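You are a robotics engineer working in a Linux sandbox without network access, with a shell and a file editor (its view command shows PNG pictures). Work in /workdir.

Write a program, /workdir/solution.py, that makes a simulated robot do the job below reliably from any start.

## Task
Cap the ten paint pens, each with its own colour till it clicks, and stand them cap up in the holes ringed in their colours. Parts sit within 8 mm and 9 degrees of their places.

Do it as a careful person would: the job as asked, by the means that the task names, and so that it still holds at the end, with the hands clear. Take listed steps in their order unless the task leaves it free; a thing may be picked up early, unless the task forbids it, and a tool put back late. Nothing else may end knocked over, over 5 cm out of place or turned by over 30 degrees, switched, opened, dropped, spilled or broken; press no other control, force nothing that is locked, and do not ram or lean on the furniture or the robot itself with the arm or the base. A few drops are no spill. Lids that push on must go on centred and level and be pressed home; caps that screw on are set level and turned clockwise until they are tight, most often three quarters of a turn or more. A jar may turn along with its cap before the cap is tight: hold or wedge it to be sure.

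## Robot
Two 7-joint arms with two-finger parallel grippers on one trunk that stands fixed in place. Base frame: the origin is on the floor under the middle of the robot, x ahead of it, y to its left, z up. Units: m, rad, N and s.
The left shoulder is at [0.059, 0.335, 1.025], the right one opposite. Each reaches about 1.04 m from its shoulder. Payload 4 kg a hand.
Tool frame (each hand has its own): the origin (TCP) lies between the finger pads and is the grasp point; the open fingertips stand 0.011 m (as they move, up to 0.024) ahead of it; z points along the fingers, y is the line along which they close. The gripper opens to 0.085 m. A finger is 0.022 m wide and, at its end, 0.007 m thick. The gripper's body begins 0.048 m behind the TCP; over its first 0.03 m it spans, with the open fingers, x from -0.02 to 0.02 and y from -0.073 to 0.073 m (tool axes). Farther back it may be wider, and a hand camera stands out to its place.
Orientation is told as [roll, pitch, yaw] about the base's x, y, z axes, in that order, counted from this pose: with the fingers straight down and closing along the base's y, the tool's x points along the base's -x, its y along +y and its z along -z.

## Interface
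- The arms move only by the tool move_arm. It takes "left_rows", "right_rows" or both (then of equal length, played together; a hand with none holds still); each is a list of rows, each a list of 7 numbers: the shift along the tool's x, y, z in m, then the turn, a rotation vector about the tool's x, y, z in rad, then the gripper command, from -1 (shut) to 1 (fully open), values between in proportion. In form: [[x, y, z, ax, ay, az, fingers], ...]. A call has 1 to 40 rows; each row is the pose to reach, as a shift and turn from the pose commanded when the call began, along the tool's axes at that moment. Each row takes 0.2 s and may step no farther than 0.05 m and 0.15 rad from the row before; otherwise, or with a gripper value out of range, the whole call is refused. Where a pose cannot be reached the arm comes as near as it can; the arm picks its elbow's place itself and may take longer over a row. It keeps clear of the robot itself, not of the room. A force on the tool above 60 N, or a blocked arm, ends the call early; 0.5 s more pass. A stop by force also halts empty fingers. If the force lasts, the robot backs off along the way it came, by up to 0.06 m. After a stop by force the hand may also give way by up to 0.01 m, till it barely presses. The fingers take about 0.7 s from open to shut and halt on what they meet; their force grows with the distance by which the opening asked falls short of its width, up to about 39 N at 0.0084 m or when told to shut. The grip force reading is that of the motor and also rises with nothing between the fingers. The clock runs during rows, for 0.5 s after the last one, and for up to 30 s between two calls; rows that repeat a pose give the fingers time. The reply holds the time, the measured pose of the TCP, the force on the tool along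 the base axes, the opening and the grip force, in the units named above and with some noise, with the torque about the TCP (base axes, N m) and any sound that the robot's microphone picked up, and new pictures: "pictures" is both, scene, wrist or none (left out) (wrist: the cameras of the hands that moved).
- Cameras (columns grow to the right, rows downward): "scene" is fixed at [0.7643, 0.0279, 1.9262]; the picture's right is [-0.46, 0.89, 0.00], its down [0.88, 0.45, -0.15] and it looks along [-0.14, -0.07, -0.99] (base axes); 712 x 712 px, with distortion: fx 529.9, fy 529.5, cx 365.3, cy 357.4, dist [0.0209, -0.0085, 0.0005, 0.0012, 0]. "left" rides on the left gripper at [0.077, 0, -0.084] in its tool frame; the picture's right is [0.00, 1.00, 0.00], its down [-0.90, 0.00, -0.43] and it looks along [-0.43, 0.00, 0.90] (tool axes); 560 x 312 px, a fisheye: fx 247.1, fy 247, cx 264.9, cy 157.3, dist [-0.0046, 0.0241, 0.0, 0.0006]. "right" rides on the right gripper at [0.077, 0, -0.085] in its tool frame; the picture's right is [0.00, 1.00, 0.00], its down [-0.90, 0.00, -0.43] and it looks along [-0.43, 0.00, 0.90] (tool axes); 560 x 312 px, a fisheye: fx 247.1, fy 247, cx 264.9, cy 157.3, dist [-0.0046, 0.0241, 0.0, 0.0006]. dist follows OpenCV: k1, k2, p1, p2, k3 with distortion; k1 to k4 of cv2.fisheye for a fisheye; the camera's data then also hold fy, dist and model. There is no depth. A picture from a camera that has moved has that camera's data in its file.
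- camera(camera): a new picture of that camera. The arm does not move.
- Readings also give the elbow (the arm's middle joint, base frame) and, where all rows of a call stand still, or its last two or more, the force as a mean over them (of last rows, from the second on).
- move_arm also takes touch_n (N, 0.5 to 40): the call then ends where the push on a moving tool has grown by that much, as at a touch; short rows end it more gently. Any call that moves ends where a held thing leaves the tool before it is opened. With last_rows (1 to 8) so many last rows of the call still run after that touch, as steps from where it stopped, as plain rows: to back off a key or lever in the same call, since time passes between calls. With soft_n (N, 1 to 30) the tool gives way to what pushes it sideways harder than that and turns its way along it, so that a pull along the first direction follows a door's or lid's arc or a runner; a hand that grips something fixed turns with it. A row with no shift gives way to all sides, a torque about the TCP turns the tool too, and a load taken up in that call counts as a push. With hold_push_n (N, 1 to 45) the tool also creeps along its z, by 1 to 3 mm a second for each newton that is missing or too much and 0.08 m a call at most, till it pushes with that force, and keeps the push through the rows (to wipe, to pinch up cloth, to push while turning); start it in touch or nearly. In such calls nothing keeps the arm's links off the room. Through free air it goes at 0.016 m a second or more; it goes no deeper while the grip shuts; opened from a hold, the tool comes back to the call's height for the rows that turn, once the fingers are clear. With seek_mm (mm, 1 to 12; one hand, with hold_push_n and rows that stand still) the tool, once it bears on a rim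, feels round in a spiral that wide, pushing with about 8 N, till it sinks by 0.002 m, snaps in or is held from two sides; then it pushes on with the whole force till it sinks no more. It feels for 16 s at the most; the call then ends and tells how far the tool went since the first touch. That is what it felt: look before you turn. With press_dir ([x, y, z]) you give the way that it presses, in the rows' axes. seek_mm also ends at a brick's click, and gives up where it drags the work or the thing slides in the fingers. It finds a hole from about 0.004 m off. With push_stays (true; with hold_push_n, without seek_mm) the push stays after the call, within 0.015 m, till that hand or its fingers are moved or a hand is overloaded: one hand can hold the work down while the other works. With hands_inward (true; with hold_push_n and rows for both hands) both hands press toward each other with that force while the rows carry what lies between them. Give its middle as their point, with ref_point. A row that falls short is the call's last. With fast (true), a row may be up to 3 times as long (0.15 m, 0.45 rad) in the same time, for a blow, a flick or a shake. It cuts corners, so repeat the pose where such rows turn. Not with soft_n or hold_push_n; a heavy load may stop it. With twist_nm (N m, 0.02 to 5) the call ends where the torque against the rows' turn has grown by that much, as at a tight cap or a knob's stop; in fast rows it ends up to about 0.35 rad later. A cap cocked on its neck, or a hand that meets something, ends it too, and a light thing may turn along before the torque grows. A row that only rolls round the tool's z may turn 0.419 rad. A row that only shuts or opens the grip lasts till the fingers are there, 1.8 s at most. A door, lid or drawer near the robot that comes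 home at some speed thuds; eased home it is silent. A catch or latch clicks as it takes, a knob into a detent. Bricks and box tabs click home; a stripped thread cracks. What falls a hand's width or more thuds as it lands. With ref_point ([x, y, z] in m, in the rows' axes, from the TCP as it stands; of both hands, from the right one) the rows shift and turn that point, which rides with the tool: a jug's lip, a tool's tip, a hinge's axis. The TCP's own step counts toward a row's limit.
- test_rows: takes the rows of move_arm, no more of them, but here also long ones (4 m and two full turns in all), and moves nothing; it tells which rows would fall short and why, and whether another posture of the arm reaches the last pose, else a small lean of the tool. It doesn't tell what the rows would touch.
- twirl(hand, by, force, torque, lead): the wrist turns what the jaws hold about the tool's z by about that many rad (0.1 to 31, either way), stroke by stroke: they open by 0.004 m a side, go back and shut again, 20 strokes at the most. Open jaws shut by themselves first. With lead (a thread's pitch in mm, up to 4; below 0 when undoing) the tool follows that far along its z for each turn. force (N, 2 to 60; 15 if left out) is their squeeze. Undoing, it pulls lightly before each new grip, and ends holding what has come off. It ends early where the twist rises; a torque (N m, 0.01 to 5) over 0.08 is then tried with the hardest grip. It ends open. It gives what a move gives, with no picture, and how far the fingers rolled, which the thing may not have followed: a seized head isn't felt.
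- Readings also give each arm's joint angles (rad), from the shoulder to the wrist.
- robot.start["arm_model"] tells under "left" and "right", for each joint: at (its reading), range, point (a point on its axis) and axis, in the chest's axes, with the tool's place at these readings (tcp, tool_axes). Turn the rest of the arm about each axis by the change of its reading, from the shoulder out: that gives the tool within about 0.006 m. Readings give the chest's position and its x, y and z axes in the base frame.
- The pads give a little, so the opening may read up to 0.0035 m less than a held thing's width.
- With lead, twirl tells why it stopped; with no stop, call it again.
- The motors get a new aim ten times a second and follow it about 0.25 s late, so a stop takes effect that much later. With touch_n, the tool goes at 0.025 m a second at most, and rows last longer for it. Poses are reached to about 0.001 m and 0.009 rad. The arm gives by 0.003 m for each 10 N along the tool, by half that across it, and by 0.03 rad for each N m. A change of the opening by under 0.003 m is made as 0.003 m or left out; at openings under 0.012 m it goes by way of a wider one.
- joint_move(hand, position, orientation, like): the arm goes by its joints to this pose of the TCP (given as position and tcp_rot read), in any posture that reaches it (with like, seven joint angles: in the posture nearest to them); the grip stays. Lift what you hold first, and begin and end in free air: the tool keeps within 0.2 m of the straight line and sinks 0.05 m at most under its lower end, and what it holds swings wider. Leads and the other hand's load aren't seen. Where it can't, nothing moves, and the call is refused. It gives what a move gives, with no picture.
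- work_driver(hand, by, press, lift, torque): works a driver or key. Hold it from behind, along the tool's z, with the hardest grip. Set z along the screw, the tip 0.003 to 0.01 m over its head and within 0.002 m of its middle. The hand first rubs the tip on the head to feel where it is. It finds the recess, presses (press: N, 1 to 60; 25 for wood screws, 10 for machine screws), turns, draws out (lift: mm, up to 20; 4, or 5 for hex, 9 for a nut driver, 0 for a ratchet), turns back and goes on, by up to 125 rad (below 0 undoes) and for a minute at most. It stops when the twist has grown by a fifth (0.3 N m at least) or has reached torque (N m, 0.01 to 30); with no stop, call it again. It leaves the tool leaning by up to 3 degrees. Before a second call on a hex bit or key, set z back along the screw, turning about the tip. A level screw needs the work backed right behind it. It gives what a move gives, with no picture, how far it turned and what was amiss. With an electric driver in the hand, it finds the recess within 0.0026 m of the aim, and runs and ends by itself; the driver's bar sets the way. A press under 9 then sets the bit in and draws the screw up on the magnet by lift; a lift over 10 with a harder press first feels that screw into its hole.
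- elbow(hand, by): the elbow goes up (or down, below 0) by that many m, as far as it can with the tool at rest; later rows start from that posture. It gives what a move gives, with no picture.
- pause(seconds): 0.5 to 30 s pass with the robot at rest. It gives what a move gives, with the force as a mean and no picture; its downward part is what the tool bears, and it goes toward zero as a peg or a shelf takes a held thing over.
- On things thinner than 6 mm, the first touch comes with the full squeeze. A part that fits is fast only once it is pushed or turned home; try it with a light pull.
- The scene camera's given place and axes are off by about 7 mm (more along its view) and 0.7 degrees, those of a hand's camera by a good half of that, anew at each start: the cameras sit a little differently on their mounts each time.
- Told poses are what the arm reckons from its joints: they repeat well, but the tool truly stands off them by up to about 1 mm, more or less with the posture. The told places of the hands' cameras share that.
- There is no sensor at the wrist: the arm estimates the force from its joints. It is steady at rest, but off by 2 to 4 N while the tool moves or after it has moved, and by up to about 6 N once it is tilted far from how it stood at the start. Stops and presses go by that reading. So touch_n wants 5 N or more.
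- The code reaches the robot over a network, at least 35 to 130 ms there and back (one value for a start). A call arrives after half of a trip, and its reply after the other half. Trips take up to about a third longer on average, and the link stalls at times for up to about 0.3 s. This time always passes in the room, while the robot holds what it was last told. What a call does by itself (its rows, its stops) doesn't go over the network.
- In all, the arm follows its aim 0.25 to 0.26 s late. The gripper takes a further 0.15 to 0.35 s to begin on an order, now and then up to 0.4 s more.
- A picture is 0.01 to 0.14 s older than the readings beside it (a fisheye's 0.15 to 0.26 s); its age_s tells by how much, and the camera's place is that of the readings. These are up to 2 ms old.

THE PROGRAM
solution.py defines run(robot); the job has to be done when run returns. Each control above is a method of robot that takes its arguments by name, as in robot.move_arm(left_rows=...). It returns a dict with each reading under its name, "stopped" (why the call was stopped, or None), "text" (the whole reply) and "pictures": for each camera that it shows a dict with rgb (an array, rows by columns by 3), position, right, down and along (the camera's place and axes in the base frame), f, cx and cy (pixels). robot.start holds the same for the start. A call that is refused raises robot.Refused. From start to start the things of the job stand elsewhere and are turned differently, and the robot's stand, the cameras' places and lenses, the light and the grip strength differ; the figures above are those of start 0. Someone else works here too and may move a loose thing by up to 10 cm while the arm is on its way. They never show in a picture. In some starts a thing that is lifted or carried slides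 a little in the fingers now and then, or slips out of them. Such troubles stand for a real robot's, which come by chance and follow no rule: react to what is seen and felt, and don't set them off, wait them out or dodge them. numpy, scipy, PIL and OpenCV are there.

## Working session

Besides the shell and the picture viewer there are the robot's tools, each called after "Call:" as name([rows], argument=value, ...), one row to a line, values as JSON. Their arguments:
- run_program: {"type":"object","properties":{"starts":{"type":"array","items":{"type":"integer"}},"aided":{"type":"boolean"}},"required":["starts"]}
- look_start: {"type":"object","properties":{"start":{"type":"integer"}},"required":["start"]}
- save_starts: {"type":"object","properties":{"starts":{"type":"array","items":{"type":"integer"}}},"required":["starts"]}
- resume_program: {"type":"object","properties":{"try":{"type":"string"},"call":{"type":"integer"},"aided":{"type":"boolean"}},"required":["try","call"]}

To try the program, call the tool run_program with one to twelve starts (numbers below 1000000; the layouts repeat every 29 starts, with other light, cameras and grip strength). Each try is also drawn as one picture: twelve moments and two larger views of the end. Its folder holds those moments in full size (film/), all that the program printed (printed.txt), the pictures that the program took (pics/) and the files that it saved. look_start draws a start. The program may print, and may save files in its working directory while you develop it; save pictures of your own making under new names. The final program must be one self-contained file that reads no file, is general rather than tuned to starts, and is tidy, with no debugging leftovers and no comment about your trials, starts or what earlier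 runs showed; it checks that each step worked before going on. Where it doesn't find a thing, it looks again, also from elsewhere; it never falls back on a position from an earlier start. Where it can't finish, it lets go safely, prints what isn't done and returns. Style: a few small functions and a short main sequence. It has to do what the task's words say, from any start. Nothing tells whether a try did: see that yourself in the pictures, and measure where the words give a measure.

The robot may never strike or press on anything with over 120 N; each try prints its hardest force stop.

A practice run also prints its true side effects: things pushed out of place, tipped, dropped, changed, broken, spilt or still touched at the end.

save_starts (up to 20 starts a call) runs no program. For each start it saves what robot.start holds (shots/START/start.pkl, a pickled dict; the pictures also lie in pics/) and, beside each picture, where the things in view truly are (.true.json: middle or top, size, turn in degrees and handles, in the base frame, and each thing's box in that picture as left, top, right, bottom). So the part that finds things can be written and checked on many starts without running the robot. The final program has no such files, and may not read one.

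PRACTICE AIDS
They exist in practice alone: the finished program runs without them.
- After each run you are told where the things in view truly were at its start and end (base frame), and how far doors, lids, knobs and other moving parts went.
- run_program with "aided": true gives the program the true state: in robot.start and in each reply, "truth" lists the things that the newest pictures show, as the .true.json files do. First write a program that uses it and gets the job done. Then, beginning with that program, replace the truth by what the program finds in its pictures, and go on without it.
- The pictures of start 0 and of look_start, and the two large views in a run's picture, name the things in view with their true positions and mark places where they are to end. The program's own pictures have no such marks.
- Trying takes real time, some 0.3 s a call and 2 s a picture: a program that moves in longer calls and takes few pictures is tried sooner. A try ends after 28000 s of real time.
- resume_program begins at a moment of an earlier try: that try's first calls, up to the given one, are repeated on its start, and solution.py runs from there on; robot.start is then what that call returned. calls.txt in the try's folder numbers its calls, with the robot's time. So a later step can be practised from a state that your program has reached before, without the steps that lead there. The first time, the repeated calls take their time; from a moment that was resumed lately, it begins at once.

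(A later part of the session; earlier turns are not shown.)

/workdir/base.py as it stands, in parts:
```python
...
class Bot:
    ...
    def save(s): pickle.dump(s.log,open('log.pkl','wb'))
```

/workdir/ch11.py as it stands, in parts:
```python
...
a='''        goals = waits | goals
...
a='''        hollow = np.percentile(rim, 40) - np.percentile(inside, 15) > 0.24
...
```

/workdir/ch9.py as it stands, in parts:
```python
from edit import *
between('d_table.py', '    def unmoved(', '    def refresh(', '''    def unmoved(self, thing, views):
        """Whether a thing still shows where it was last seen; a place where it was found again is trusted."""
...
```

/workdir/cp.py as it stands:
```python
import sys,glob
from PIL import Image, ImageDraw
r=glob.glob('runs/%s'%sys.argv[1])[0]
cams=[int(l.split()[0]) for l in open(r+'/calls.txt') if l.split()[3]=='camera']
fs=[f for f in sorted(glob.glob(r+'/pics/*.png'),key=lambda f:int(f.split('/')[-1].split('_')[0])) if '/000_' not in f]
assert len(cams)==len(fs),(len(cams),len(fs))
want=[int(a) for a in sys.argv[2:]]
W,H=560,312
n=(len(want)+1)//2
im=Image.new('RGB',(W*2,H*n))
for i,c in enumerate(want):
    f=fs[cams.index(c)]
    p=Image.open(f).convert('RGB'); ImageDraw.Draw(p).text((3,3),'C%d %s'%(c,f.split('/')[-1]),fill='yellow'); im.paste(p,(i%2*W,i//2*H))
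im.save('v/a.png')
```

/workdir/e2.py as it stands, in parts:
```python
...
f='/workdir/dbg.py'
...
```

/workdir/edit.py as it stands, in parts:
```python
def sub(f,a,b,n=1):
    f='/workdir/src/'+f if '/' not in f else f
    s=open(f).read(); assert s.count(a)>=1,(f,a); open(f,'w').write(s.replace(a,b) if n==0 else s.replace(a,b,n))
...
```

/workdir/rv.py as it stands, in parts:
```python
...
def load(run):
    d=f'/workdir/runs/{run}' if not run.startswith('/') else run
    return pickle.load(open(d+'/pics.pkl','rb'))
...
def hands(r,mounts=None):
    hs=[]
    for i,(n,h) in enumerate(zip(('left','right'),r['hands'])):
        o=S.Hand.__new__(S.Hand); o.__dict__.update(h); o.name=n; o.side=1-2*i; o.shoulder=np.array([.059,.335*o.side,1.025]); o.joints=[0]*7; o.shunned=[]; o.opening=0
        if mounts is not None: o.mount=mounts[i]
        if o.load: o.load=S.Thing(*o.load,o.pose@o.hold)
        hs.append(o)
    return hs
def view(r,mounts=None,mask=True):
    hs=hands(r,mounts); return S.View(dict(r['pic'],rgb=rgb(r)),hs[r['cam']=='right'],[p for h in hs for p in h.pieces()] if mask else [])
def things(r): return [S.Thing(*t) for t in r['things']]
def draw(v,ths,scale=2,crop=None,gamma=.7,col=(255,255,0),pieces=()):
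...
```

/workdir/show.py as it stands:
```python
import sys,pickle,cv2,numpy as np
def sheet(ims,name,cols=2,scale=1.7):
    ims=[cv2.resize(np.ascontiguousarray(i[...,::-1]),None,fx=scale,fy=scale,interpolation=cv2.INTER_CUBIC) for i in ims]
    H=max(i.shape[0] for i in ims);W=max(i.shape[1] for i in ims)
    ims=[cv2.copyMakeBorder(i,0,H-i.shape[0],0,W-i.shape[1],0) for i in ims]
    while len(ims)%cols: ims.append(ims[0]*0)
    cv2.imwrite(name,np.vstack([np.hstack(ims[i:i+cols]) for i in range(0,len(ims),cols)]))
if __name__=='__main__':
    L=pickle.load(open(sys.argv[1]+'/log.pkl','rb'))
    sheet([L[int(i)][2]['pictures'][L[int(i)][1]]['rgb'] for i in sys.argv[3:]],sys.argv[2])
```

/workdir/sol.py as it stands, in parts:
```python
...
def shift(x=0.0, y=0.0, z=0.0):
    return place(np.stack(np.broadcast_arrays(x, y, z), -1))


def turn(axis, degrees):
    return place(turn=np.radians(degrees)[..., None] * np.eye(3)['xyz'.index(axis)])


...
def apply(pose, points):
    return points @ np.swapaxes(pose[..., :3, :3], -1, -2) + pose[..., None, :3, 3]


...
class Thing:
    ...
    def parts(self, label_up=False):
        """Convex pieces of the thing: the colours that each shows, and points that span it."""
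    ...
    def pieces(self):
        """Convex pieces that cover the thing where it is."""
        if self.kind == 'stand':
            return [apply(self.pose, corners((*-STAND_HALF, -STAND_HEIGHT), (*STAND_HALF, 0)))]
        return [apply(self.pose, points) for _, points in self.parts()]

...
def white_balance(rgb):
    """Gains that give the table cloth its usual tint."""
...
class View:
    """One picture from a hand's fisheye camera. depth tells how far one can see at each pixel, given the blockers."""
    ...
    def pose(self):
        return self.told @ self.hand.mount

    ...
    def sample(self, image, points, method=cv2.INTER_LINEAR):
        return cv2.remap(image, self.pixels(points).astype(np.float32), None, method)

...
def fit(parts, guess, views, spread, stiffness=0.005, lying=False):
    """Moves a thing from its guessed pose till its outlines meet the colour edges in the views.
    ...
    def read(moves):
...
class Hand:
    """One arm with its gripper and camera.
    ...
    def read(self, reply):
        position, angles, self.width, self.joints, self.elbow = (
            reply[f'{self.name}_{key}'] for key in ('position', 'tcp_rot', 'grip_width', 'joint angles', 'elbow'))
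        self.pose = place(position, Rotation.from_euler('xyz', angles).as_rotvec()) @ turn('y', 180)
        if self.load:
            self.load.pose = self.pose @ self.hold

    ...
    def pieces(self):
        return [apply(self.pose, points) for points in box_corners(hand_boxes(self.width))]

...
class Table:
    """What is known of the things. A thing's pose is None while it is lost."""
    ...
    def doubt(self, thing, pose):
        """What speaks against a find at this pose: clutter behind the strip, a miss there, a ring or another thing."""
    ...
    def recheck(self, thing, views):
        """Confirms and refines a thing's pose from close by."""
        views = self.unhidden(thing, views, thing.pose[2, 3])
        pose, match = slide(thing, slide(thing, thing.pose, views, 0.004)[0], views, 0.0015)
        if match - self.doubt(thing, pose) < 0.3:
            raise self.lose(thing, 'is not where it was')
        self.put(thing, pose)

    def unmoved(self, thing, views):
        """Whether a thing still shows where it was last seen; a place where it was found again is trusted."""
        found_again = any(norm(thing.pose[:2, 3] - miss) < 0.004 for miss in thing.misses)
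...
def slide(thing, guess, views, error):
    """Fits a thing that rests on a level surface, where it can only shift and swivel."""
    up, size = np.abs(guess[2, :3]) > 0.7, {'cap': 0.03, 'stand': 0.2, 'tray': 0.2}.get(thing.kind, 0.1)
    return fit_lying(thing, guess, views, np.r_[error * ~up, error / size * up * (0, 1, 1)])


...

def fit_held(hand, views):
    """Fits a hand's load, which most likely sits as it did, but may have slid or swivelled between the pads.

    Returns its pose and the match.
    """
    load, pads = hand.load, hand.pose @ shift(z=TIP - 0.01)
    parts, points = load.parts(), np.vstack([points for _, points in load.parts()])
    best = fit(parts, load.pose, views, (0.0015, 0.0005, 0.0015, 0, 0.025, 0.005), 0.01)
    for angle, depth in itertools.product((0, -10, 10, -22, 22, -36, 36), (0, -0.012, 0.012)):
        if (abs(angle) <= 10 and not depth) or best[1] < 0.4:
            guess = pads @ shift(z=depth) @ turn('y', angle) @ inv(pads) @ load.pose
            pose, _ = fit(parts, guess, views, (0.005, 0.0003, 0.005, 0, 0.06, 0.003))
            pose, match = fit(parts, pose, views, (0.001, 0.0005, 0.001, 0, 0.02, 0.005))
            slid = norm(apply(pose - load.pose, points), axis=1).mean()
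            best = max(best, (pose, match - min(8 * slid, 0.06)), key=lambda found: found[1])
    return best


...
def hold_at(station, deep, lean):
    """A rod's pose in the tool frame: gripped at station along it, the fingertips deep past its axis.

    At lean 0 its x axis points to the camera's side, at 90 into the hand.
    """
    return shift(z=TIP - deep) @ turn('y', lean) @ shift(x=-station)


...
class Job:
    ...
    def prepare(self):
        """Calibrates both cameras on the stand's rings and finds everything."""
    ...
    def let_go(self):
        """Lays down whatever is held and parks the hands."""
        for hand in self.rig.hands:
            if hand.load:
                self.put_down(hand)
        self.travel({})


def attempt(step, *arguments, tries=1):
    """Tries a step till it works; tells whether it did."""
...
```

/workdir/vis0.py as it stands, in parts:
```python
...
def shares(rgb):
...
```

View /workdir/v/a.png

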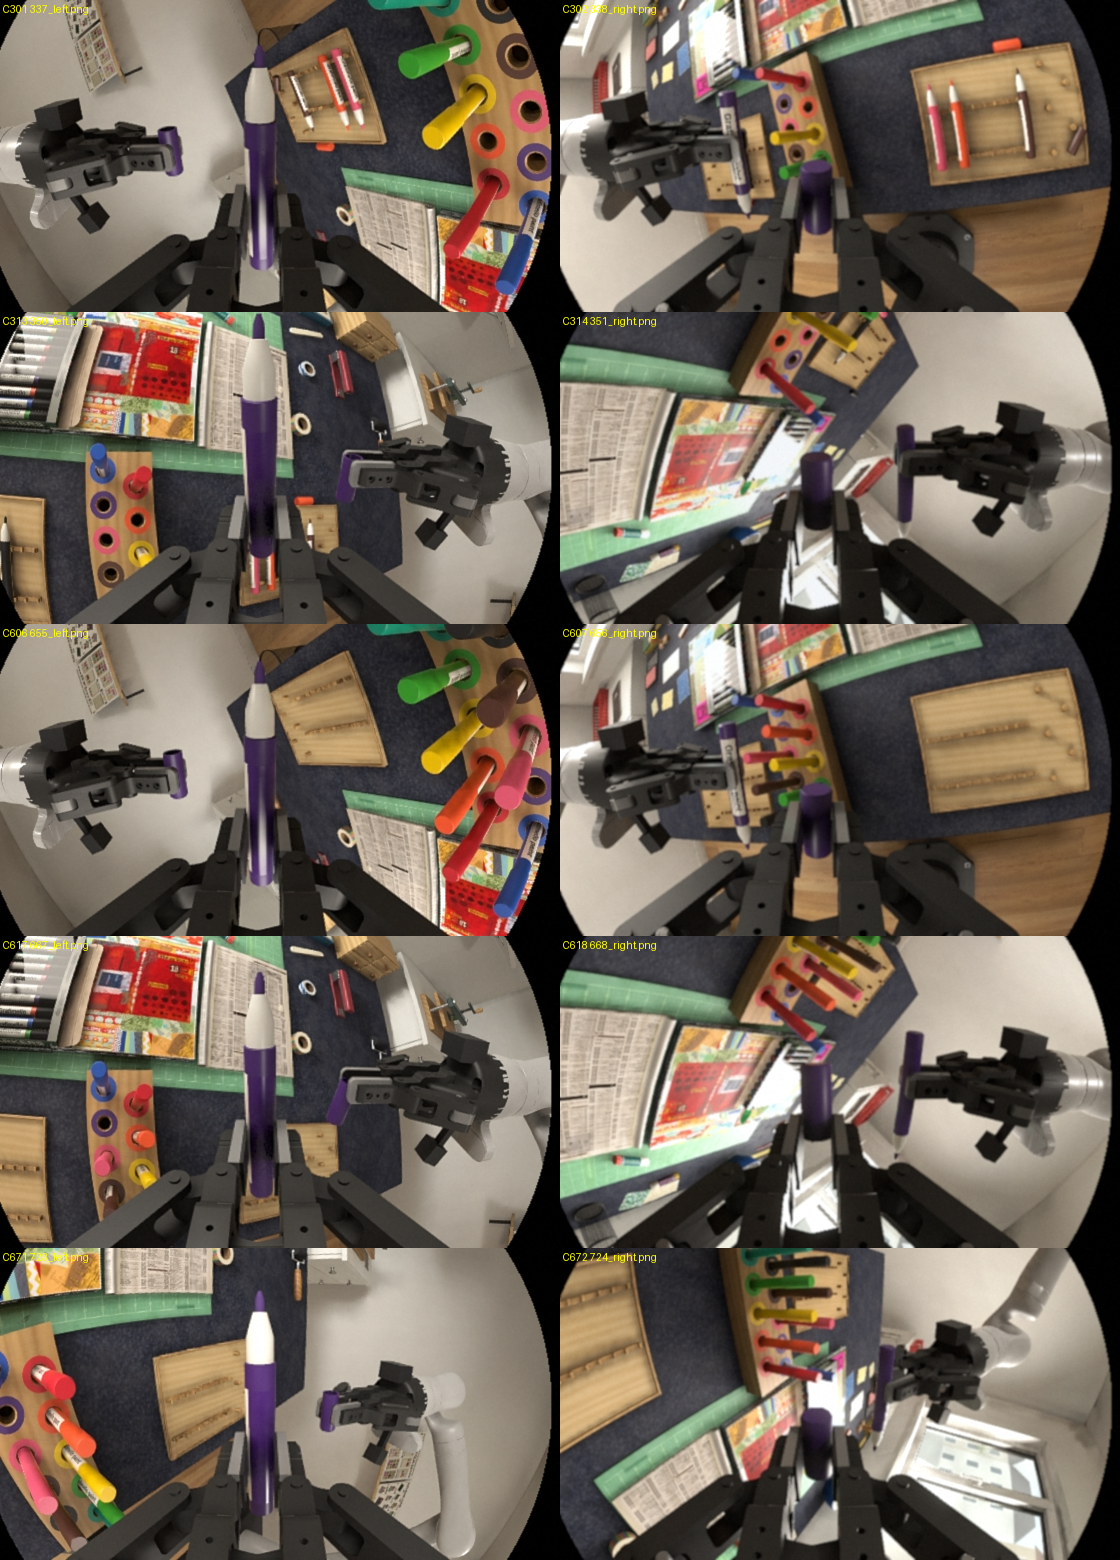

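```bash
cd /workdir && python3 - <<'E'
import glob
from PIL import Image, ImageDraw
r='runs/034_start157'
cams=[int(l.split()[0]) for l in open(r+'/calls.txt') if l.split()[3]=='camera']
fs=[f for f in sorted(glob.glob(r+'/pics/*.png'),key=lambda f:int(f.split('/')[-1].split('_')[0])) if '/000_' not in f]
W=[(298,258,190),(603,258,190),(668,258,190),(747,258,190),(301,170,150),(302,258,190),(313,350,165),(606,175,150),(617,340,160),(671,330,160),(672,258,190),(750,330,160)]
o=Image.new('RGB',(1400,1050))
for i,(c,x,y) in enumerate(W):
    im=Image.open(fs[cams.index(c)]).convert('RGB').crop((x-45,y-45,x+45,y+45)).resize((350,350),Image.BICUBIC).point(lambda v:int(255*(v/255)**0.55))
    ImageDraw.Draw(im).text((3,3),'C%d'%c,fill='yellow'); o.paste(im,(i%4*350,i//4*350))
o.save('v/a.png')
E
sed -n 298,313p runs/034_start157/calls.txt; sed -n 243,251p runs/034_start157/calls.txt; grep -h "short" runs/0*/printed.txt | sed 's/.*stopped//' | sort -n | uniq -c | tr '\n' ';'; grep -h "did not click" runs/0[23]*/printed.txt | awk '{print $3}' | sort | uniq -c; grep -c "did not click" runs/0[123]*/printed.txt | grep -v ":0"
```

```text
298 446.1 s camera
299 446.3 s test_rows
300 452.1 s move_arm
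301 452.1 s camera
302 452.3 s camera
303 459.5 s move_arm
304 462.7 s move_arm
305 465.0 s move_arm
306 466.4 s move_arm
307 468.9 s move_arm
308 470.5 s move_arm
309 473.5 s move_arm
310 474.5 s move_arm
311 474.6 s test_rows
312 480.4 s move_arm
313 480.4 s camera
243 365.9 s camera
244 368.8 s move_arm
245 371.9 s move_arm
246 374.0 s move_arm
247 376.5 s move_arm
248 377.8 s move_arm
249 378.0 s test_rows
250 386.0 s move_arm
251 386.0 s camera
      1  -44 mm short;      1  -29 mm short;      1  -27 mm short;      2  -26 mm short;      1  -25 mm short;      2  -24 mm short;      1  -23 mm short;      4  -22 mm short;      2  -21 mm short;      4  -19 mm short;      1  -18 mm short;      3  -17 mm short;      3  -16 mm short;      1  -15 mm short;      4  -13 mm short;      4  -12 mm short;      1  -11 mm short;      8  -10 mm short;      5  -9 mm short;      4  -8 mm short;      1  -5 mm short;      1  -4 mm short;      2  {short * 1000:.0f} mm short');      1 ': None, 'text': 'right hand would fall short: row 2 (row 2: joint 6, 7 at its end (1 is at the shoulder); short by 0.199 m and 0.332 rad; no clear posture reaches the last pose from here; it does with the tool turned by [0.192, -0.157, -0.087] rad about the base axes)', 'right hand would fall short': 'row 2 (row 2: joint 6, 7 at its end (1 is at the shoulder); short by 0.199 m and 0.332 rad; no clear posture reaches the last pose from here; it does with the tool turned by [0.192, -0.157, -0.087] rad about the base axes)', 'truth': [{'name': 'pen stand', 'centre': [0.689, -0.026, 0.781], 'size': [0.256, 0.094, 0.042], 'yaw': 40.0, 'tilt': 0, 'foot_top_z': [0.76, 0.802]}, {'name': 'red paint pen', 'centre': [0.59, 0.001, 0.975], 'size': [0.015, 0.015, 0.128], 'yaw': -111.0, 'tilt': 67, 'foot_top_z': [0.941, 1.01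]}, {'name': 'orange paint pen', 'centre': [0.673, -0.221, 0.781], 'size': [0.015, 0.015, 0.128], 'yaw': -90.0, 'tilt': 90, 'foot_top_z': [0.773, 0.788]}, {'name': 'yellow paint pen', 'centre': [0.673, 0.323, 0.781], 'size': [0.015, 0.015, 0.128], 'yaw': -90.0, 'tilt': 90, 'foot_top_z': [0.773, 0.788]}, {'name': 'green paint pen', 'centre': [0.673, 0.187, 0.781], 'size': [0.015, 0.015, 0.128], 'yaw': -90.0, 'tilt': 90, 'foot_top_z': [0.773, 0.788]}, {'name': 'teal paint pen', 'centre': [0.673, -0.289, 0.781], 'size': [0.015, 0.015, 0.128], 'yaw': -90.0, 'tilt': 90, 'foot_top_z': [0.773, 0.788]}, {'name': 'blue paint pen', 'centre': [0.673, -0.255, 0.781], 'size': [0.015, 0.015, 0.128], 'yaw': -90.0, 'tilt': 90, 'foot_top_z': [0.773, 0.788]}, {'name': 'purple paint pen', 'centre': [0.673, 0.29, 0.78], 'size': [0.015, 0.015, 0.128], 'yaw': -90.0, 'tilt': 90, 'foot_top_z': [0.772, 0.789]}, {'name': 'pink paint pen', 'centre': [0.673, -0.187, 0.781], 'size': [0.015, 0.015, 0.128], 'yaw': -90.0, 'tilt': 90, 'foot_top_z': [0.773, 0.788]}, {'name': 'brown paint pen', 'centre': [0.673, -0.323, 0.781], 'size': [0.015, 0.015, 0.128], 'yaw': -90.0, 'tilt': 90, 'foot_top_z': [0.773, 0.788]}, {'name': 'black paint pen', 'centre': [0.673, 0.222, 0.78], 'size': [0.015, 0.015, 0.128], 'yaw': -90.0, 'tilt': 90, 'foot_top_z': [0.772, 0.789]}, {'name': 'red pen cap', 'centre': [0.636, 0.0, 0.996], 'size': [0.017, 0.016, 0.04], 'yaw': 160.0, 'tilt': 64, 'foot_top_z': [0.979, 1.013]}, {'name': 'orange pen cap', 'centre': [0.75, -0.507, 0.768], 'size': [0.017, 0.016, 0.04], 'yaw': 29.0, 'tilt': 90, 'foot_top_z': [0.76, 0.776]}, {'name': 'yellow pen cap', 'centre': [0.567, 0.359, 0.768], 'size': [0.017, 0.016, 0.04], 'yaw': -147.0, 'tilt': 90, 'foot_top_z': [0.76, 0.776]}, {'name': 'green pen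 cap', 'centre': [0.783, -0.18, 0.768], 'size': [0.017, 0.016, 0.04], 'yaw': -161.0, 'tilt': 90, 'foot_top_z': [0.757, 0.779]}, {'name': 'teal pen cap', 'centre': [0.565, 0.429, 0.768], 'size': [0.017, 0.016, 0.04], 'yaw': 119.0, 'tilt': 90, 'foot_top_z': [0.757, 0.779]}], 'pictures': {}};      3 Setback: the black cap did not click; it touched 35 mm short;      1 Setback: the brown cap did not click; it touched 16 mm short;      1 Setback: the brown cap did not click; it touched 17 mm short;      1 Setback: the brown cap did not click; it touched 2 mm short;      1 Setback: the brown cap did not click; it touched 3 mm short;      1 Setback: the brown cap did not click; it touched 34 mm short;      1 Setback: the brown cap did not click; it touched 38 mm short;      1 Setback: the green cap did not click; it touched 35 mm short;      1 Setback: the green cap did not click; it touched 36 mm short;      1 Setback: the orange cap did not click; it touched 35 mm short;      2 Setback: the orange capped pen did not click; it touched 3 mm short;      1 Setback: the orange capped pen did not click; it touched 4 mm short;      1 Setback: the pink cap did not click; it touched 35 mm short;      2 Setback: the purple cap did not click; it touched 35 mm short;      1 Setback: the red cap did not click; it touched 34 mm short;      1 Setback: the yellow cap did not click; it touched 35 mm short;      1  5 mm short;      1  13 mm short;      1  25 mm short;      2  27 mm short;      2  28 mm short;      1  29 mm short;      4  30 mm short;      7  31 mm short;      1  32 mm short;      1  35 mm short;      1 black
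      1 brown
     24 purple
      1 red
      1 teal
      1 yellow
runs/010_start0/printed.txt:1
runs/010_start11/printed.txt:1
runs/010_start25/printed.txt:3
runs/011_start1/printed.txt:1
runs/011_start11/printed.txt:1
runs/011_start25/printed.txt:1
runs/011_start3/printed.txt:6
runs/011_start5/printed.txt:5
runs/011_start6/printed.txt:1
runs/013_start12/printed.txt:3
runs/013_start2/printed.txt:4
runs/013_start3/printed.txt:5
runs/013_start4/printed.txt:5
runs/013_start8/printed.txt:5
runs/014_start2/printed.txt:2
runs/016_start42/printed.txt:2
runs/016_start47/printed.txt:3
runs/016_start51/printed.txt:1
runs/017_start58/printed.txt:2
runs/017_start59/printed.txt:1
runs/017_start60/printed.txt:1
runs/017_start62/printed.txt:1
runs/017_start65/printed.txt:2
runs/018_start104/printed.txt:1
runs/018_start106/printed.txt:2
runs/019_start111/printed.txt:3
runs/019_start112/printed.txt:2
runs/020_start104/printed.txt:2
runs/020_start111/printed.txt:1
runs/021_start119/printed.txt:1
runs/021_start123/printed.txt:1
runs/024_start116/printed.txt:1
runs/025_start124/printed.txt:4
runs/025_start128/printed.txt:3
runs/031_start141/printed.txt:1
runs/034_start157/printed.txt:15
```

View /workdir/v/a.png

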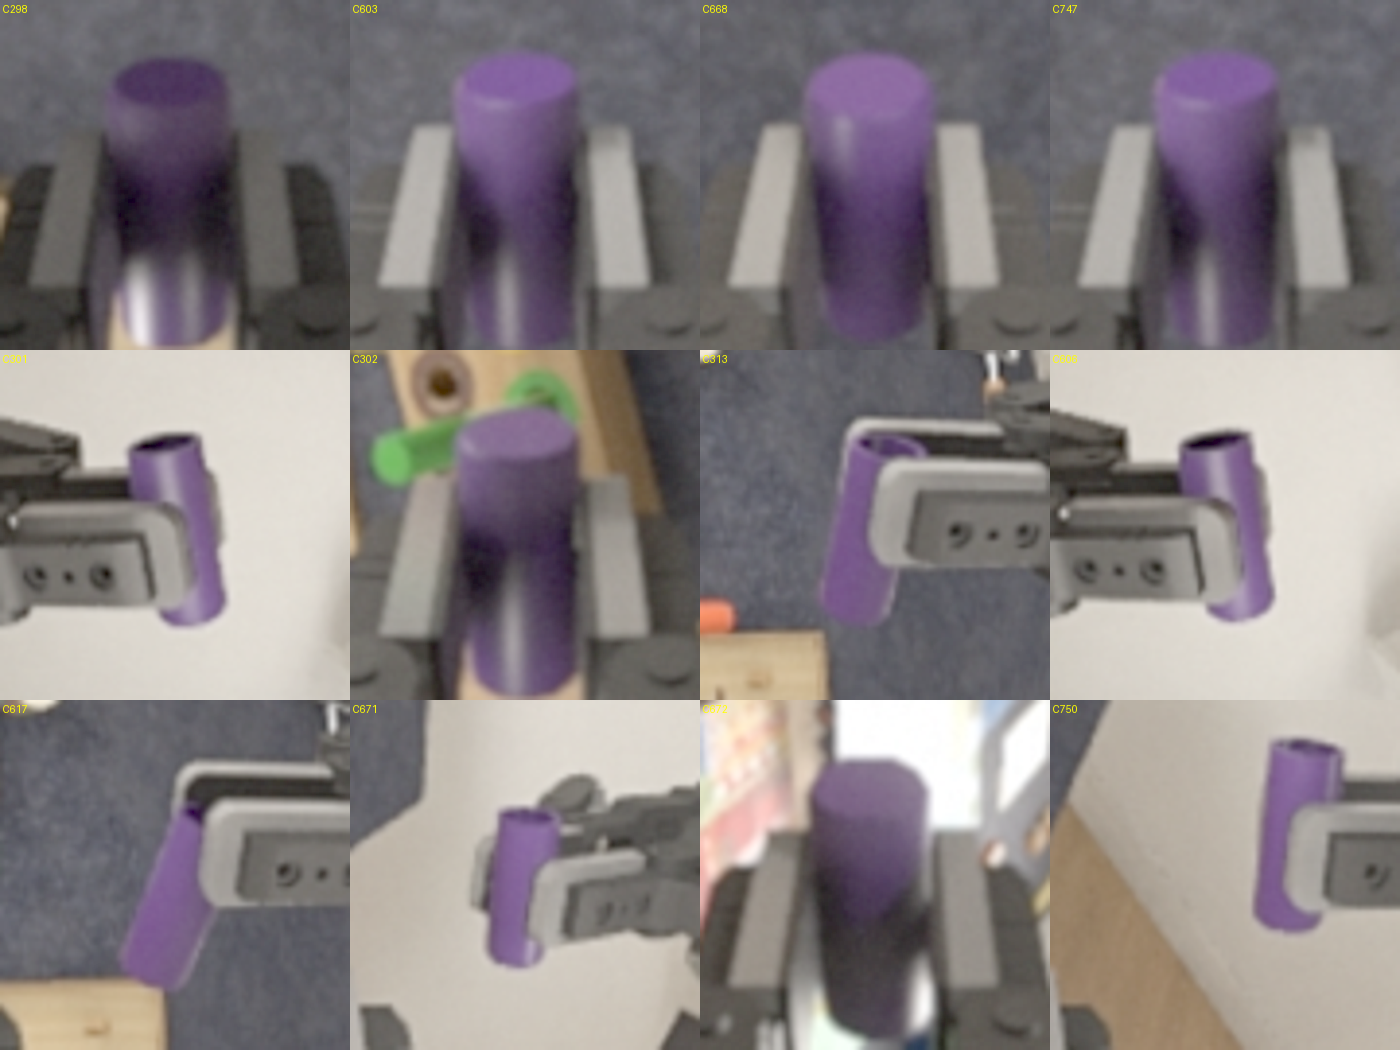

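```bash
cd /workdir && export OMP_NUM_THREADS=1 && cat > flip1.py <<'E'
import sys,glob,pickle,time,numpy as np
import rv, sol as S
def two(parts,g,V):
    return S.fit(parts,S.fit(parts,g,V,(0.005,0.0003,0.005,0,0.06,0.003))[0],V,(0.001,0.0005,0.001,0,0.02,0.005))
if __name__=='__main__':
  t0=time.time(); res=[]
  fs=sorted(glob.glob('runs/0[123]*/pics.pkl'))[::-1]; fs=[f for f in fs if f>'runs/016']
  for f in fs[::2]:
    L=pickle.load(open(f,'rb')); n=0
    for a,b in zip(L,L[1:]):
        if a['tag']==b['tag']=='press_cap' and np.allclose(a['hands'][0]['pose'],b['hands'][0]['pose']) and np.allclose(a['hands'][1]['pose'],b['hands'][1]['pose']):
            h=[h for h in rv.hands(a) if h.load and h.load.kind=='pen'][0]
            if h.load.colour not in('purple','black','brown') and n%3: n+=1; continue
            n+=1; V=[rv.view(a),rv.view(b)]; P=h.load.parts()
            p,m=two(P,h.load.pose,V); q,k=two(P,p@S.shift(x=-0.032)@S.turn('y',180),V)
            res.append((round(m-k,2),round(m,2),round(k,2),h.load.colour,f[5:-9]))
    if time.time()-t0>45: break
  res.sort(); print(len(res)); print(*res[:8],sep='\n'); print(np.percentile([r[0] for r in res],[5,50,95]))
E
cat > flip2.py <<'E'
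import sys,json,glob,numpy as np
import sol as S
from flip1 import two
from PIL import Image
from numpy.linalg import inv
np.set_printoptions(suppress=True,precision=1)
r='runs/034_start157'
def cam(j):
    T=np.eye(4); T[:3,3]=j['position']; R=np.column_stack([j[a] for a in('right','down','along')]); u,_,v=np.linalg.svd(R); T[:3,:3]=u@v; return T
cams=[int(l.split()[0]) for l in open(r+'/calls.txt') if l.split()[3]=='camera']
fs=[f for f in sorted(glob.glob(r+'/pics/*.json'),key=lambda f:int(f.split('/')[-1].split('_')[0])) if '/000_' not in f]
def get(c):
    f=fs[cams.index(c)]; n='left' if 'left' in f else 'right'
    M=inv(S.turn('y',180))@cam(json.load(open(f'{r}/pics/000_{n}.json'))); M[:3,3]=(0.077,0,-0.0845)
    j=json.load(open(f)); j['rgb']=np.array(Image.open(f[:-4]+'png').convert('RGB'))
    h=S.Hand.__new__(S.Hand); h.pose=cam(j)@inv(M); h.width=0.0155; h.mount=np.eye(4); h.gain=S.white_balance(np.array(Image.open(f"{r}/pics/000_{n}.png").convert('RGB')))
    return j,h
P=S.Thing('pen','purple').parts()
for c in (301,313,606,617,671,750):
    (ja,a),(jb,b)=get(c),get(c+1); V=[S.View(j,h,a.pieces()+b.pieces()) for j,h in((ja,a),(jb,b))]
    out=[]
    for lean,st in((0,(-.004,-.016,-.028)),(180,(-.028,-.016,-.004))):
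        p,m=max((S.fit(P,S.fit(P,a.pose@S.hold_at(s,.009,lean),V,(.005,.002,.005,0,.06,.02))[0],V,(.001,.001,.001,0,.02,.01)) for s in st),key=lambda x:x[1]); out.append((round(m,2),round((inv(a.pose)@p)[0,3]*1e3)))
    print(c,'nib to camera',out[0],'reversed',out[1],'right hand x axis vs left x: %.2f'%(a.pose[:3,0]@b.pose[:3,0]))
E
(python3 flip1.py > f1.out 2>&1 &); python3 flip2.py; python3 cp.py 034_start157 270 272 587 589 591 2>/dev/null || python3 cp.py 034_start157 270 272 589 591; sleep 25; cat f1.out
```

```text
301 nib to camera (np.float64(0.49), 14) reversed (np.float64(0.4), -14) right hand x axis vs left x: -1.00
313 nib to camera (np.float64(0.41), 31) reversed (np.float64(0.34), -6) right hand x axis vs left x: -1.00
606 nib to camera (np.float64(0.49), 18) reversed (np.float64(0.38), -10) right hand x axis vs left x: -1.00
617 nib to camera (np.float64(0.46), 18) reversed (np.float64(0.42), -18) right hand x axis vs left x: -1.00
671 nib to camera (np.float64(0.69), 15) reversed (np.float64(0.61), -20) right hand x axis vs left x: -0.99
750 nib to camera (np.float64(0.56), 15) reversed (np.float64(0.5), -20) right hand x axis vs left x: -1.00
0

Traceback (most recent call last):
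  File "/workdir/flip1.py", line 18, in <module>
    res.sort(); print(len(res)); print(*res[:8],sep='\n'); print(np.percentile([r[0] for r in res],[5,50,95]))
                                                                 ~~~~~~~~~~~~~^^^^^^^^^^^^^^^^^^^^^^^^^^^^^^^
IndexError: index -1 is out of bounds for axis 0 with size 0
```

View /workdir/v/a.png

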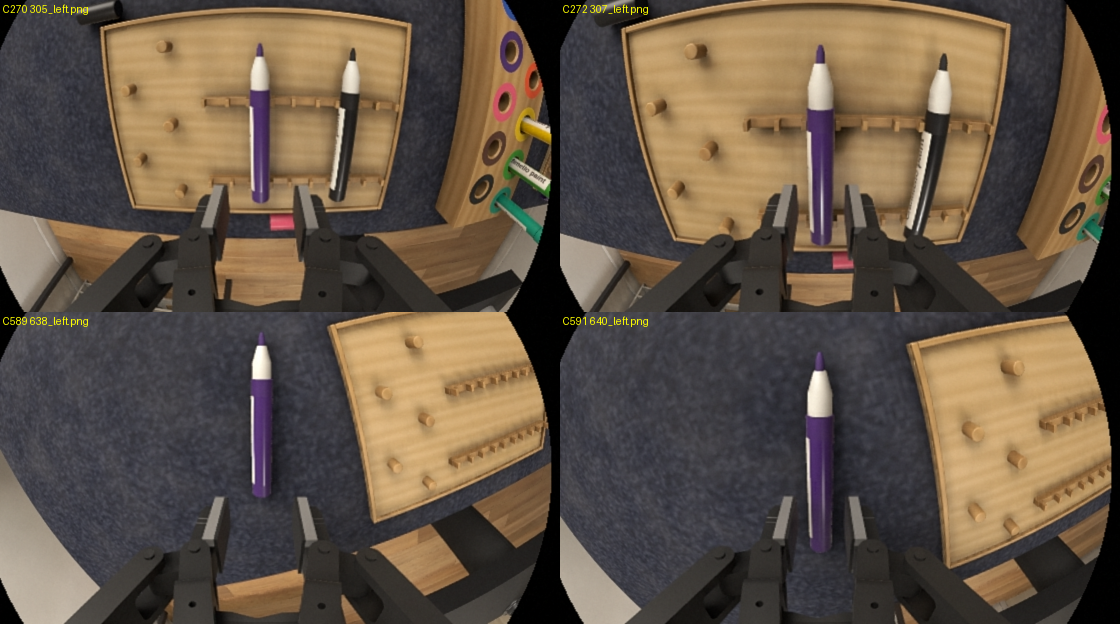

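```bash
cd /workdir && export OMP_NUM_THREADS=1 && cat > flip3.py <<'E'
import sys,glob,pickle,time,numpy as np
import rv, sol as S
from numpy.linalg import inv
REV=S.shift(x=-0.032)@S.turn('y',180)
def two(t,g,V): return S.slide(t,S.slide(t,g,V,.004)[0],V,.0015)
NECK=np.linspace((0.035,0,0),(0.048,0,0),8)[None]
def white(p,v): return float(v.sample(v.shares['white'],S.apply(p,NECK[0])[None]).mean())
if __name__=='__main__':
  t0=time.time(); res=[]
  fs=sorted(glob.glob('runs/0[123]*/pics.pkl'))[::-1]; fs=[f for f in fs if f>'runs/015']
  for f in fs[int(sys.argv[1])::2]:
    for a in pickle.load(open(f,'rb')):
        if a['tag']!='sight_grip': continue
        h=rv.hands(a)[a['cam']=='right']; aimed=(h.pose@[0,0,.085,1])[:3]
        t=min((t for t in rv.things(a) if t.colour),key=lambda t:np.linalg.norm(t.pose[:3,3]-aimed))
        if t.kind!='pen': continue
        v=rv.view(a); p,m=two(t,t.pose,[v]); q,k=two(t,p@REV,[v])
        res.append((round(float(m-k),2),round(float(m),2),round(float(k),2),round(white(p,v),2),round(white(q,v),2),t.colour,f[5:-9]))
    if time.time()-t0>50: break
  res.sort(); print(len(res)); print(*res[:5],sep='\n'); print('margin',np.percentile([r[0] for r in res],[5,50,95]))
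  res.sort(key=lambda r:r[3]-r[4]); print(*res[:4],sep='\n'); print('white',np.percentile([r[3]-r[4] for r in res],[5,50,95]))
E
cat > flip4.py <<'E'
exec(open('flip2.py').read().split("P=S.Thing")[0])
from flip3 import two,white,REV
t=S.Thing('pen','purple')
for c,z in((270,.781),(589,.7685),(654,.7685),(733,.7685)):
    j,h=get(c); h.width=.036; v=S.View(j,h,h.pieces()); aimed=(h.pose@[0,0,.085,1])[:3]
    yaw=np.degrees(np.arctan2(h.pose[1,0],h.pose[0,0]))
    p,m=max((two(t,S.shift(aimed[0],aimed[1],z)@S.turn('z',yaw)@S.shift(x=s),[v]) for s in(.005,.015,.025)),key=lambda x:x[1])
    q,k=two(t,p@REV,[v]); p2,m2=two(t,q@REV,[v])
    print(c,'true %.2f reversed %.2f back %.2f white %.2f %.2f'%(m,k,m2,white(p2,v),white(q,v)))
E
(python3 flip3.py 0 > f1.out 2>&1 &); python3 flip4.py; python3 flip3.py 1; sleep 2; cat f1.out
```

```text
270 true 0.66 reversed 0.55 back 0.65 white 0.98 0.02
589 true 0.82 reversed 0.72 back 0.82 white 0.98 0.00
654 true 0.82 reversed 0.72 back 0.82 white 0.99 0.00
733 true 0.83 reversed 0.73 back 0.83 white 0.99 0.00
87
(0.07, 0.5, 0.43, 0.98, 0.0, 'green', '017_start63')
(0.07, 0.56, 0.49, 0.97, 0.0, 'brown', '017_start63')
(0.09, 0.55, 0.46, 0.9, 0.0, 'black', '020_start106')
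(0.09, 0.6, 0.52, 0.95, 0.0, 'brown', '026_start128')
(0.09, 0.63, 0.54, 0.99, 0.0, 'red', '017_start65')
margin [0.1 0.1 0.1]
(0.12, 0.71, 0.59, 0.74, 0.07, 'purple', '020_start106')
(0.13, 0.65, 0.51, 0.7, 0.0, 'pink', '020_start112')
(0.14, 0.66, 0.52, 0.8, 0.0, 'pink', '020_start106')
(0.14, 0.67, 0.53, 0.85, 0.0, 'pink', '017_start65')
white [0.9 1.  1. ]
96
(0.0, 0.0, 0.0, 0.0, 0.0, 'red', '017_start64')
(0.0, 0.0, 0.0, 0.0, 0.0, 'red', '017_start64')
(-0.0, 0.0, 0.0, 0.0, 0.0, 'teal', '017_start62')
(0.05, 0.63, 0.57, 0.98, 0.0, 'red', '020_start104')
(0.07, 0.81, 0.74, 0.91, 0.0, 'yellow', '020_start111')
margin [0.1 0.1 0.1]
(0.0, 0.0, 0.0, 0.0, 0.0, 'red', '017_start64')
(0.0, 0.0, 0.0, 0.0, 0.0, 'red', '017_start64')
(-0.0, 0.0, 0.0, 0.0, 0.0, 'teal', '017_start62')
(0.14, 0.69, 0.55, 0.57, 0.0, 'green', '017_start64')
white [0.7 1.  1. ]
```

```bash
cd /workdir && cat > ch12.py <<'E'
from edit import *
sub('d_table.py','''        pose, match = slide(thing, slide(thing, thing.pose, views, 0.004)[0], views, 0.0015)
        if match - self.doubt(thing, pose) < 0.3:
''','''        pose, match = slide(thing, slide(thing, thing.pose, views, 0.004)[0], views, 0.0015)
        if thing.kind == 'pen' and not neck_shows(pose, views):
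            end_for_end = pose @ shift(x=-0.032) @ turn('z', 180)
            turned = slide(thing, slide(thing, end_for_end, views, 0.004)[0], views, 0.0015)
            pose, match = turned if neck_shows(turned[0], views) else (pose, match)
        if match - self.doubt(thing, pose) < 0.3:
''')
sub('d_table.py','''def fit_held(hand, views):''','''def neck_shows(pose, views):
    """Whether the white neck of a pen shows where this pose puts it."""
    neck = apply(pose, np.linspace((0.035, 0, 0), (0.048, 0, 0), 8))[None]
    return any(view.sample(view.shares['white'], neck).mean() > 0.4 for view in views)


def fit_held(hand, views):''')
E
python3 ch12.py && cat > probe9.py <<'E'
def probe(robot):
    job=Job(robot); job.prepare(); T=job.table; job.tolerance=48; pen=T.pens['purple']
    print('nib directions',{c:round(float(p.pose[0,0]),1) for c,p in T.pens.items() if p.pose is not None})
    if pen.pose[0,0]>0: pen.pose=pen.pose@shift(x=-0.032)@turn('z',180); print('forced')
    print(attempt(job.finish_pen,'purple',tries=2))
    job.let_go()
E
bash mk.sh probe9.py; diff final_v10.py sol.py
```

```text
745a746,749
>         if thing.kind == 'pen' and not neck_shows(pose, views):
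>             end_for_end = pose @ shift(x=-0.032) @ turn('z', 180)
>             turned = slide(thing, slide(thing, end_for_end, views, 0.004)[0], views, 0.0015)
>             pose, match = turned if neck_shows(turned[0], views) else (pose, match)
795a800,805
> 
> 
> def neck_shows(pose, views):
>     """Whether the white neck of a pen shows where this pose puts it."""
>     neck = apply(pose, np.linspace((0.035, 0, 0), (0.048, 0, 0), 8))[None]
>     return any(view.sample(view.shares['white'], neck).mean() > 0.4 for view in views)
```

Call:
run_program(starts=[157], aided=true)

```text
start 157: the program ran to its end; ended at 218 s after 106 calls; force stops 0; side effects: none; picture: runs/035_start157/film.png
truly, at the start (base frame, m): pen stand middle [0.655, 0.076, 0.783], turned -175.0 degrees; red paint pen middle [0.623, 0.285, 0.781], turned -90.0 degrees; orange paint pen middle [0.623, -0.171, 0.781], turned -90.0 degrees; yellow paint pen middle [0.623, 0.353, 0.781], turned -90.0 degrees; green paint pen middle [0.623, 0.217, 0.781], turned -90.0 degrees; teal paint pen middle [0.623, -0.239, 0.781], turned -90.0 degrees; blue paint pen middle [0.623, -0.205, 0.781], turned -90.0 degrees; purple paint pen middle [0.623, 0.319, 0.781], turned -90.0 degrees; pink paint pen middle [0.623, -0.137, 0.781], turned -90.0 degrees; brown paint pen middle [0.623, -0.273, 0.781], turned -90.0 degrees; black paint pen middle [0.623, 0.251, 0.781], turned -90.0 degrees; red pen cap middle [0.577, -0.399, 0.768], turned -100.0 degrees; orange pen cap middle [0.724, -0.271, 0.768], turned -179.0 degrees; yellow pen cap middle [0.635, 0.485, 0.768], turned 117.0 degrees; green pen cap middle [0.625, -0.313, 0.786], turned -90.0 degrees; teal pen cap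 middle [0.561, 0.393, 0.786], turned -90.0 degrees
truly, at the end (base frame, m): pen stand middle [0.655, 0.076, 0.783], turned -175.0 degrees; red paint pen middle [0.623, 0.285, 0.781], turned -90.0 degrees; orange paint pen middle [0.623, -0.171, 0.781], turned -90.0 degrees; yellow paint pen middle [0.623, 0.353, 0.781], turned -90.0 degrees; green paint pen middle [0.623, 0.217, 0.781], turned -90.0 degrees; teal paint pen middle [0.623, -0.239, 0.781], turned -90.0 degrees; blue paint pen middle [0.623, -0.205, 0.781], turned -90.0 degrees; purple paint pen middle [0.71, 0.104, 0.836], turned -1.0 degrees; pink paint pen middle [0.623, -0.137, 0.781], turned -90.0 degrees; brown paint pen middle [0.623, -0.273, 0.781], turned -90.0 degrees; black paint pen middle [0.623, 0.251, 0.781], turned -90.0 degrees; red pen cap middle [0.577, -0.399, 0.768], turned -100.0 degrees; orange pen cap middle [0.724, -0.271, 0.768], turned -179.0 degrees; yellow pen cap middle [0.635, 0.485, 0.768], turned 117.0 degrees; green pen cap middle [0.625, -0.313, 0.786], turned -90.0 degrees; teal pen cap middle [0.561, 0.393, 0.786], turned -90.0 degrees
nib directions {'red': 1.0, 'orange': 1.0, 'yellow': 1.0, 'green': 1.0, 'teal': 1.0, 'blue': 1.0, 'purple': 1.0, 'pink': 1.0, 'brown': 1.0, 'black': 1.0}
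forced
Setback: the purple pen is not where it was
True
```

```bash
cd /workdir && cp sol.py solution.py && cp sol.py final_v11.py && python3 -c "import solution" && md5sum solution.py && grep -h "purple pen\|pushed" runs/035_start157/log.txt | cut -c1-140
```

```text
42eec09ae72f24fc17673406a5edbd3b  solution.py
  107   41.7 c27 p12   find purple pen [621.9 318.8 781.    0.2  -0. ] match 0.72 err [-1.1 -0.2 -0. ]
  178   81.6 c31 p13   lose purple pen [ 589.9  318.7  781.  -179.8    0. ] match 0.24 err [-33.1  -0.3  -0. ]
  178   81.6 c31 p13 SETBACK the purple pen is not where it was
  236   93.8 c43 p19   find purple pen [622.9 318.6 781.   -0.   -0. ] match 0.78 err [-0.1 -0.4 -0. ]
  303  128.7 c46 p20   recheck purple pen [623.9 319.  781.   -0.1   0. ] match 0.77 err [ 0.9 -0.  -0. ] moved 1.1
  303  128.7 c46 p20   grip right purple pen cost 1.8 [ 10.5  22.8 -25.3] tilt 29 open 20.5
  307  130.6 c48 p21   UNMOVED True purple pen [623.9 319.  781.   -0.1   0. ] match 0.68 moved 1.0 err [ 0.9 -0.  -0. ]
  461  186.4 c83 p28   pushed None end -3.9
```

```bash
cd /workdir && export OMP_NUM_THREADS=1 && cat > flip5.py <<'E'
exec(open('flip2.py').read().split("P=S.Thing")[0])
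import rv
from flip3 import two,white
from show import sheet
REV=S.shift(x=-0.032)@S.turn('z',180)
for c,z in((270,.781),(589,.7685),(654,.7685),(733,.7685)):
    T=S.Table(.48); t=T.pens['purple']
    j,h=get(c); h.width=.036; v=S.View(j,h,h.pieces()); aimed=(h.pose@[0,0,.085,1])[:3]
    yaw=np.degrees(np.arctan2(h.pose[1,0],h.pose[0,0]))
    p,m=max((two(t,S.shift(aimed[0],aimed[1],z)@S.turn('z',yaw)@S.shift(x=s),[v]) for s in(.005,.015,.025)),key=lambda x:x[1])
    for name,g in(('right',p),('reversed',p@REV)):
        t.pose=g; T.recheck(t,[v]); print(c,name,'-> direction %.2f off %.1f mm'%(t.pose[:3,0]@p[:3,0],1e3*np.linalg.norm(t.pose[:3,3]-p[:3,3])))
a=rv.load('035_start157')[12]; v=rv.view(a); t=[t for t in rv.things(a) if (t.kind,t.colour)==('pen','purple')][0]
p,m=two(t,t.pose,[v]); q,k=two(t,p@REV,[v]); print(a['cam'],m,k,white(p,v),white(q,v),S.slide(t,t.pose,[v],.004)[1])
sheet([rv.draw(v,[t]),rv.draw(v,[S.replace(t,pose=q)])],'v/a.png',1,.8)
E
python3 flip5.py; for r in 019 021 025 029 030 033 034; do echo $r $(stat -c %y runs/${r}_*/calls.txt | cut -c12-16 | sort | tr '\n' ' '); done; for f in runs/01[5678]_*/log.txt; do echo -n "${f:5:3}:$(tail -1 $f | awk '{print $1"/"$2}') "; done
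```

```text
270 right -> direction 1.00 off 0.2 mm
270 reversed -> direction 1.00 off 0.2 mm
589 right -> direction 1.00 off 0.0 mm
589 reversed -> direction 1.00 off 6.7 mm
654 right -> direction 1.00 off 0.0 mm
654 reversed -> direction 1.00 off 0.0 mm
733 right -> direction 1.00 off 0.0 mm
733 reversed -> direction 1.00 off 6.4 mm
right 0.22620390686808706 0.23903950769022198 0.0028807001654058695 0.6880289912223816 0.22345229708044975
019 00:00 00:00 00:00 00:00 00:00 00:00 00:00 00:00
021 00:00 00:00 00:00 00:00 00:00 00:00 00:00 00:00
025 00:00 00:00 00:00 00:00 00:00 00:00 00:00 00:00
029 00:00 00:00 00:00 00:00 00:00 00:00 00:00 00:00
030 00:00 00:00 00:00 00:00 00:00 00:00 00:00 00:00
033 00:00 00:00 00:00 00:00 00:00 00:00
034 00:00 00:00 00:00 00:00 00:00 00:00
015:825/250.8 015:866/240.2 015:845/247.1 015:904/217.1 015:732/219.8 015:816/284.9 015:896/263.3 015:944/279.9 015:861/234.0 015:807/208.8 016:3590/1411.9 016:173/34.1 016:170/35.5 016:3152/1143.4 016:2855/991.6 016:2968/1054.5 016:3816/1438.6 016:165/34.6 016:4025/1565.4 016:3327/1169.9 016:692/38.6 016:3107/1109.2 017:3504/1432.4 017:2177/858.7 017:2862/1153.9 017:2697/1068.2 017:3715/1494.1 017:2687/1027.3 017:3590/1447.0 017:2816/1058.8 
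```

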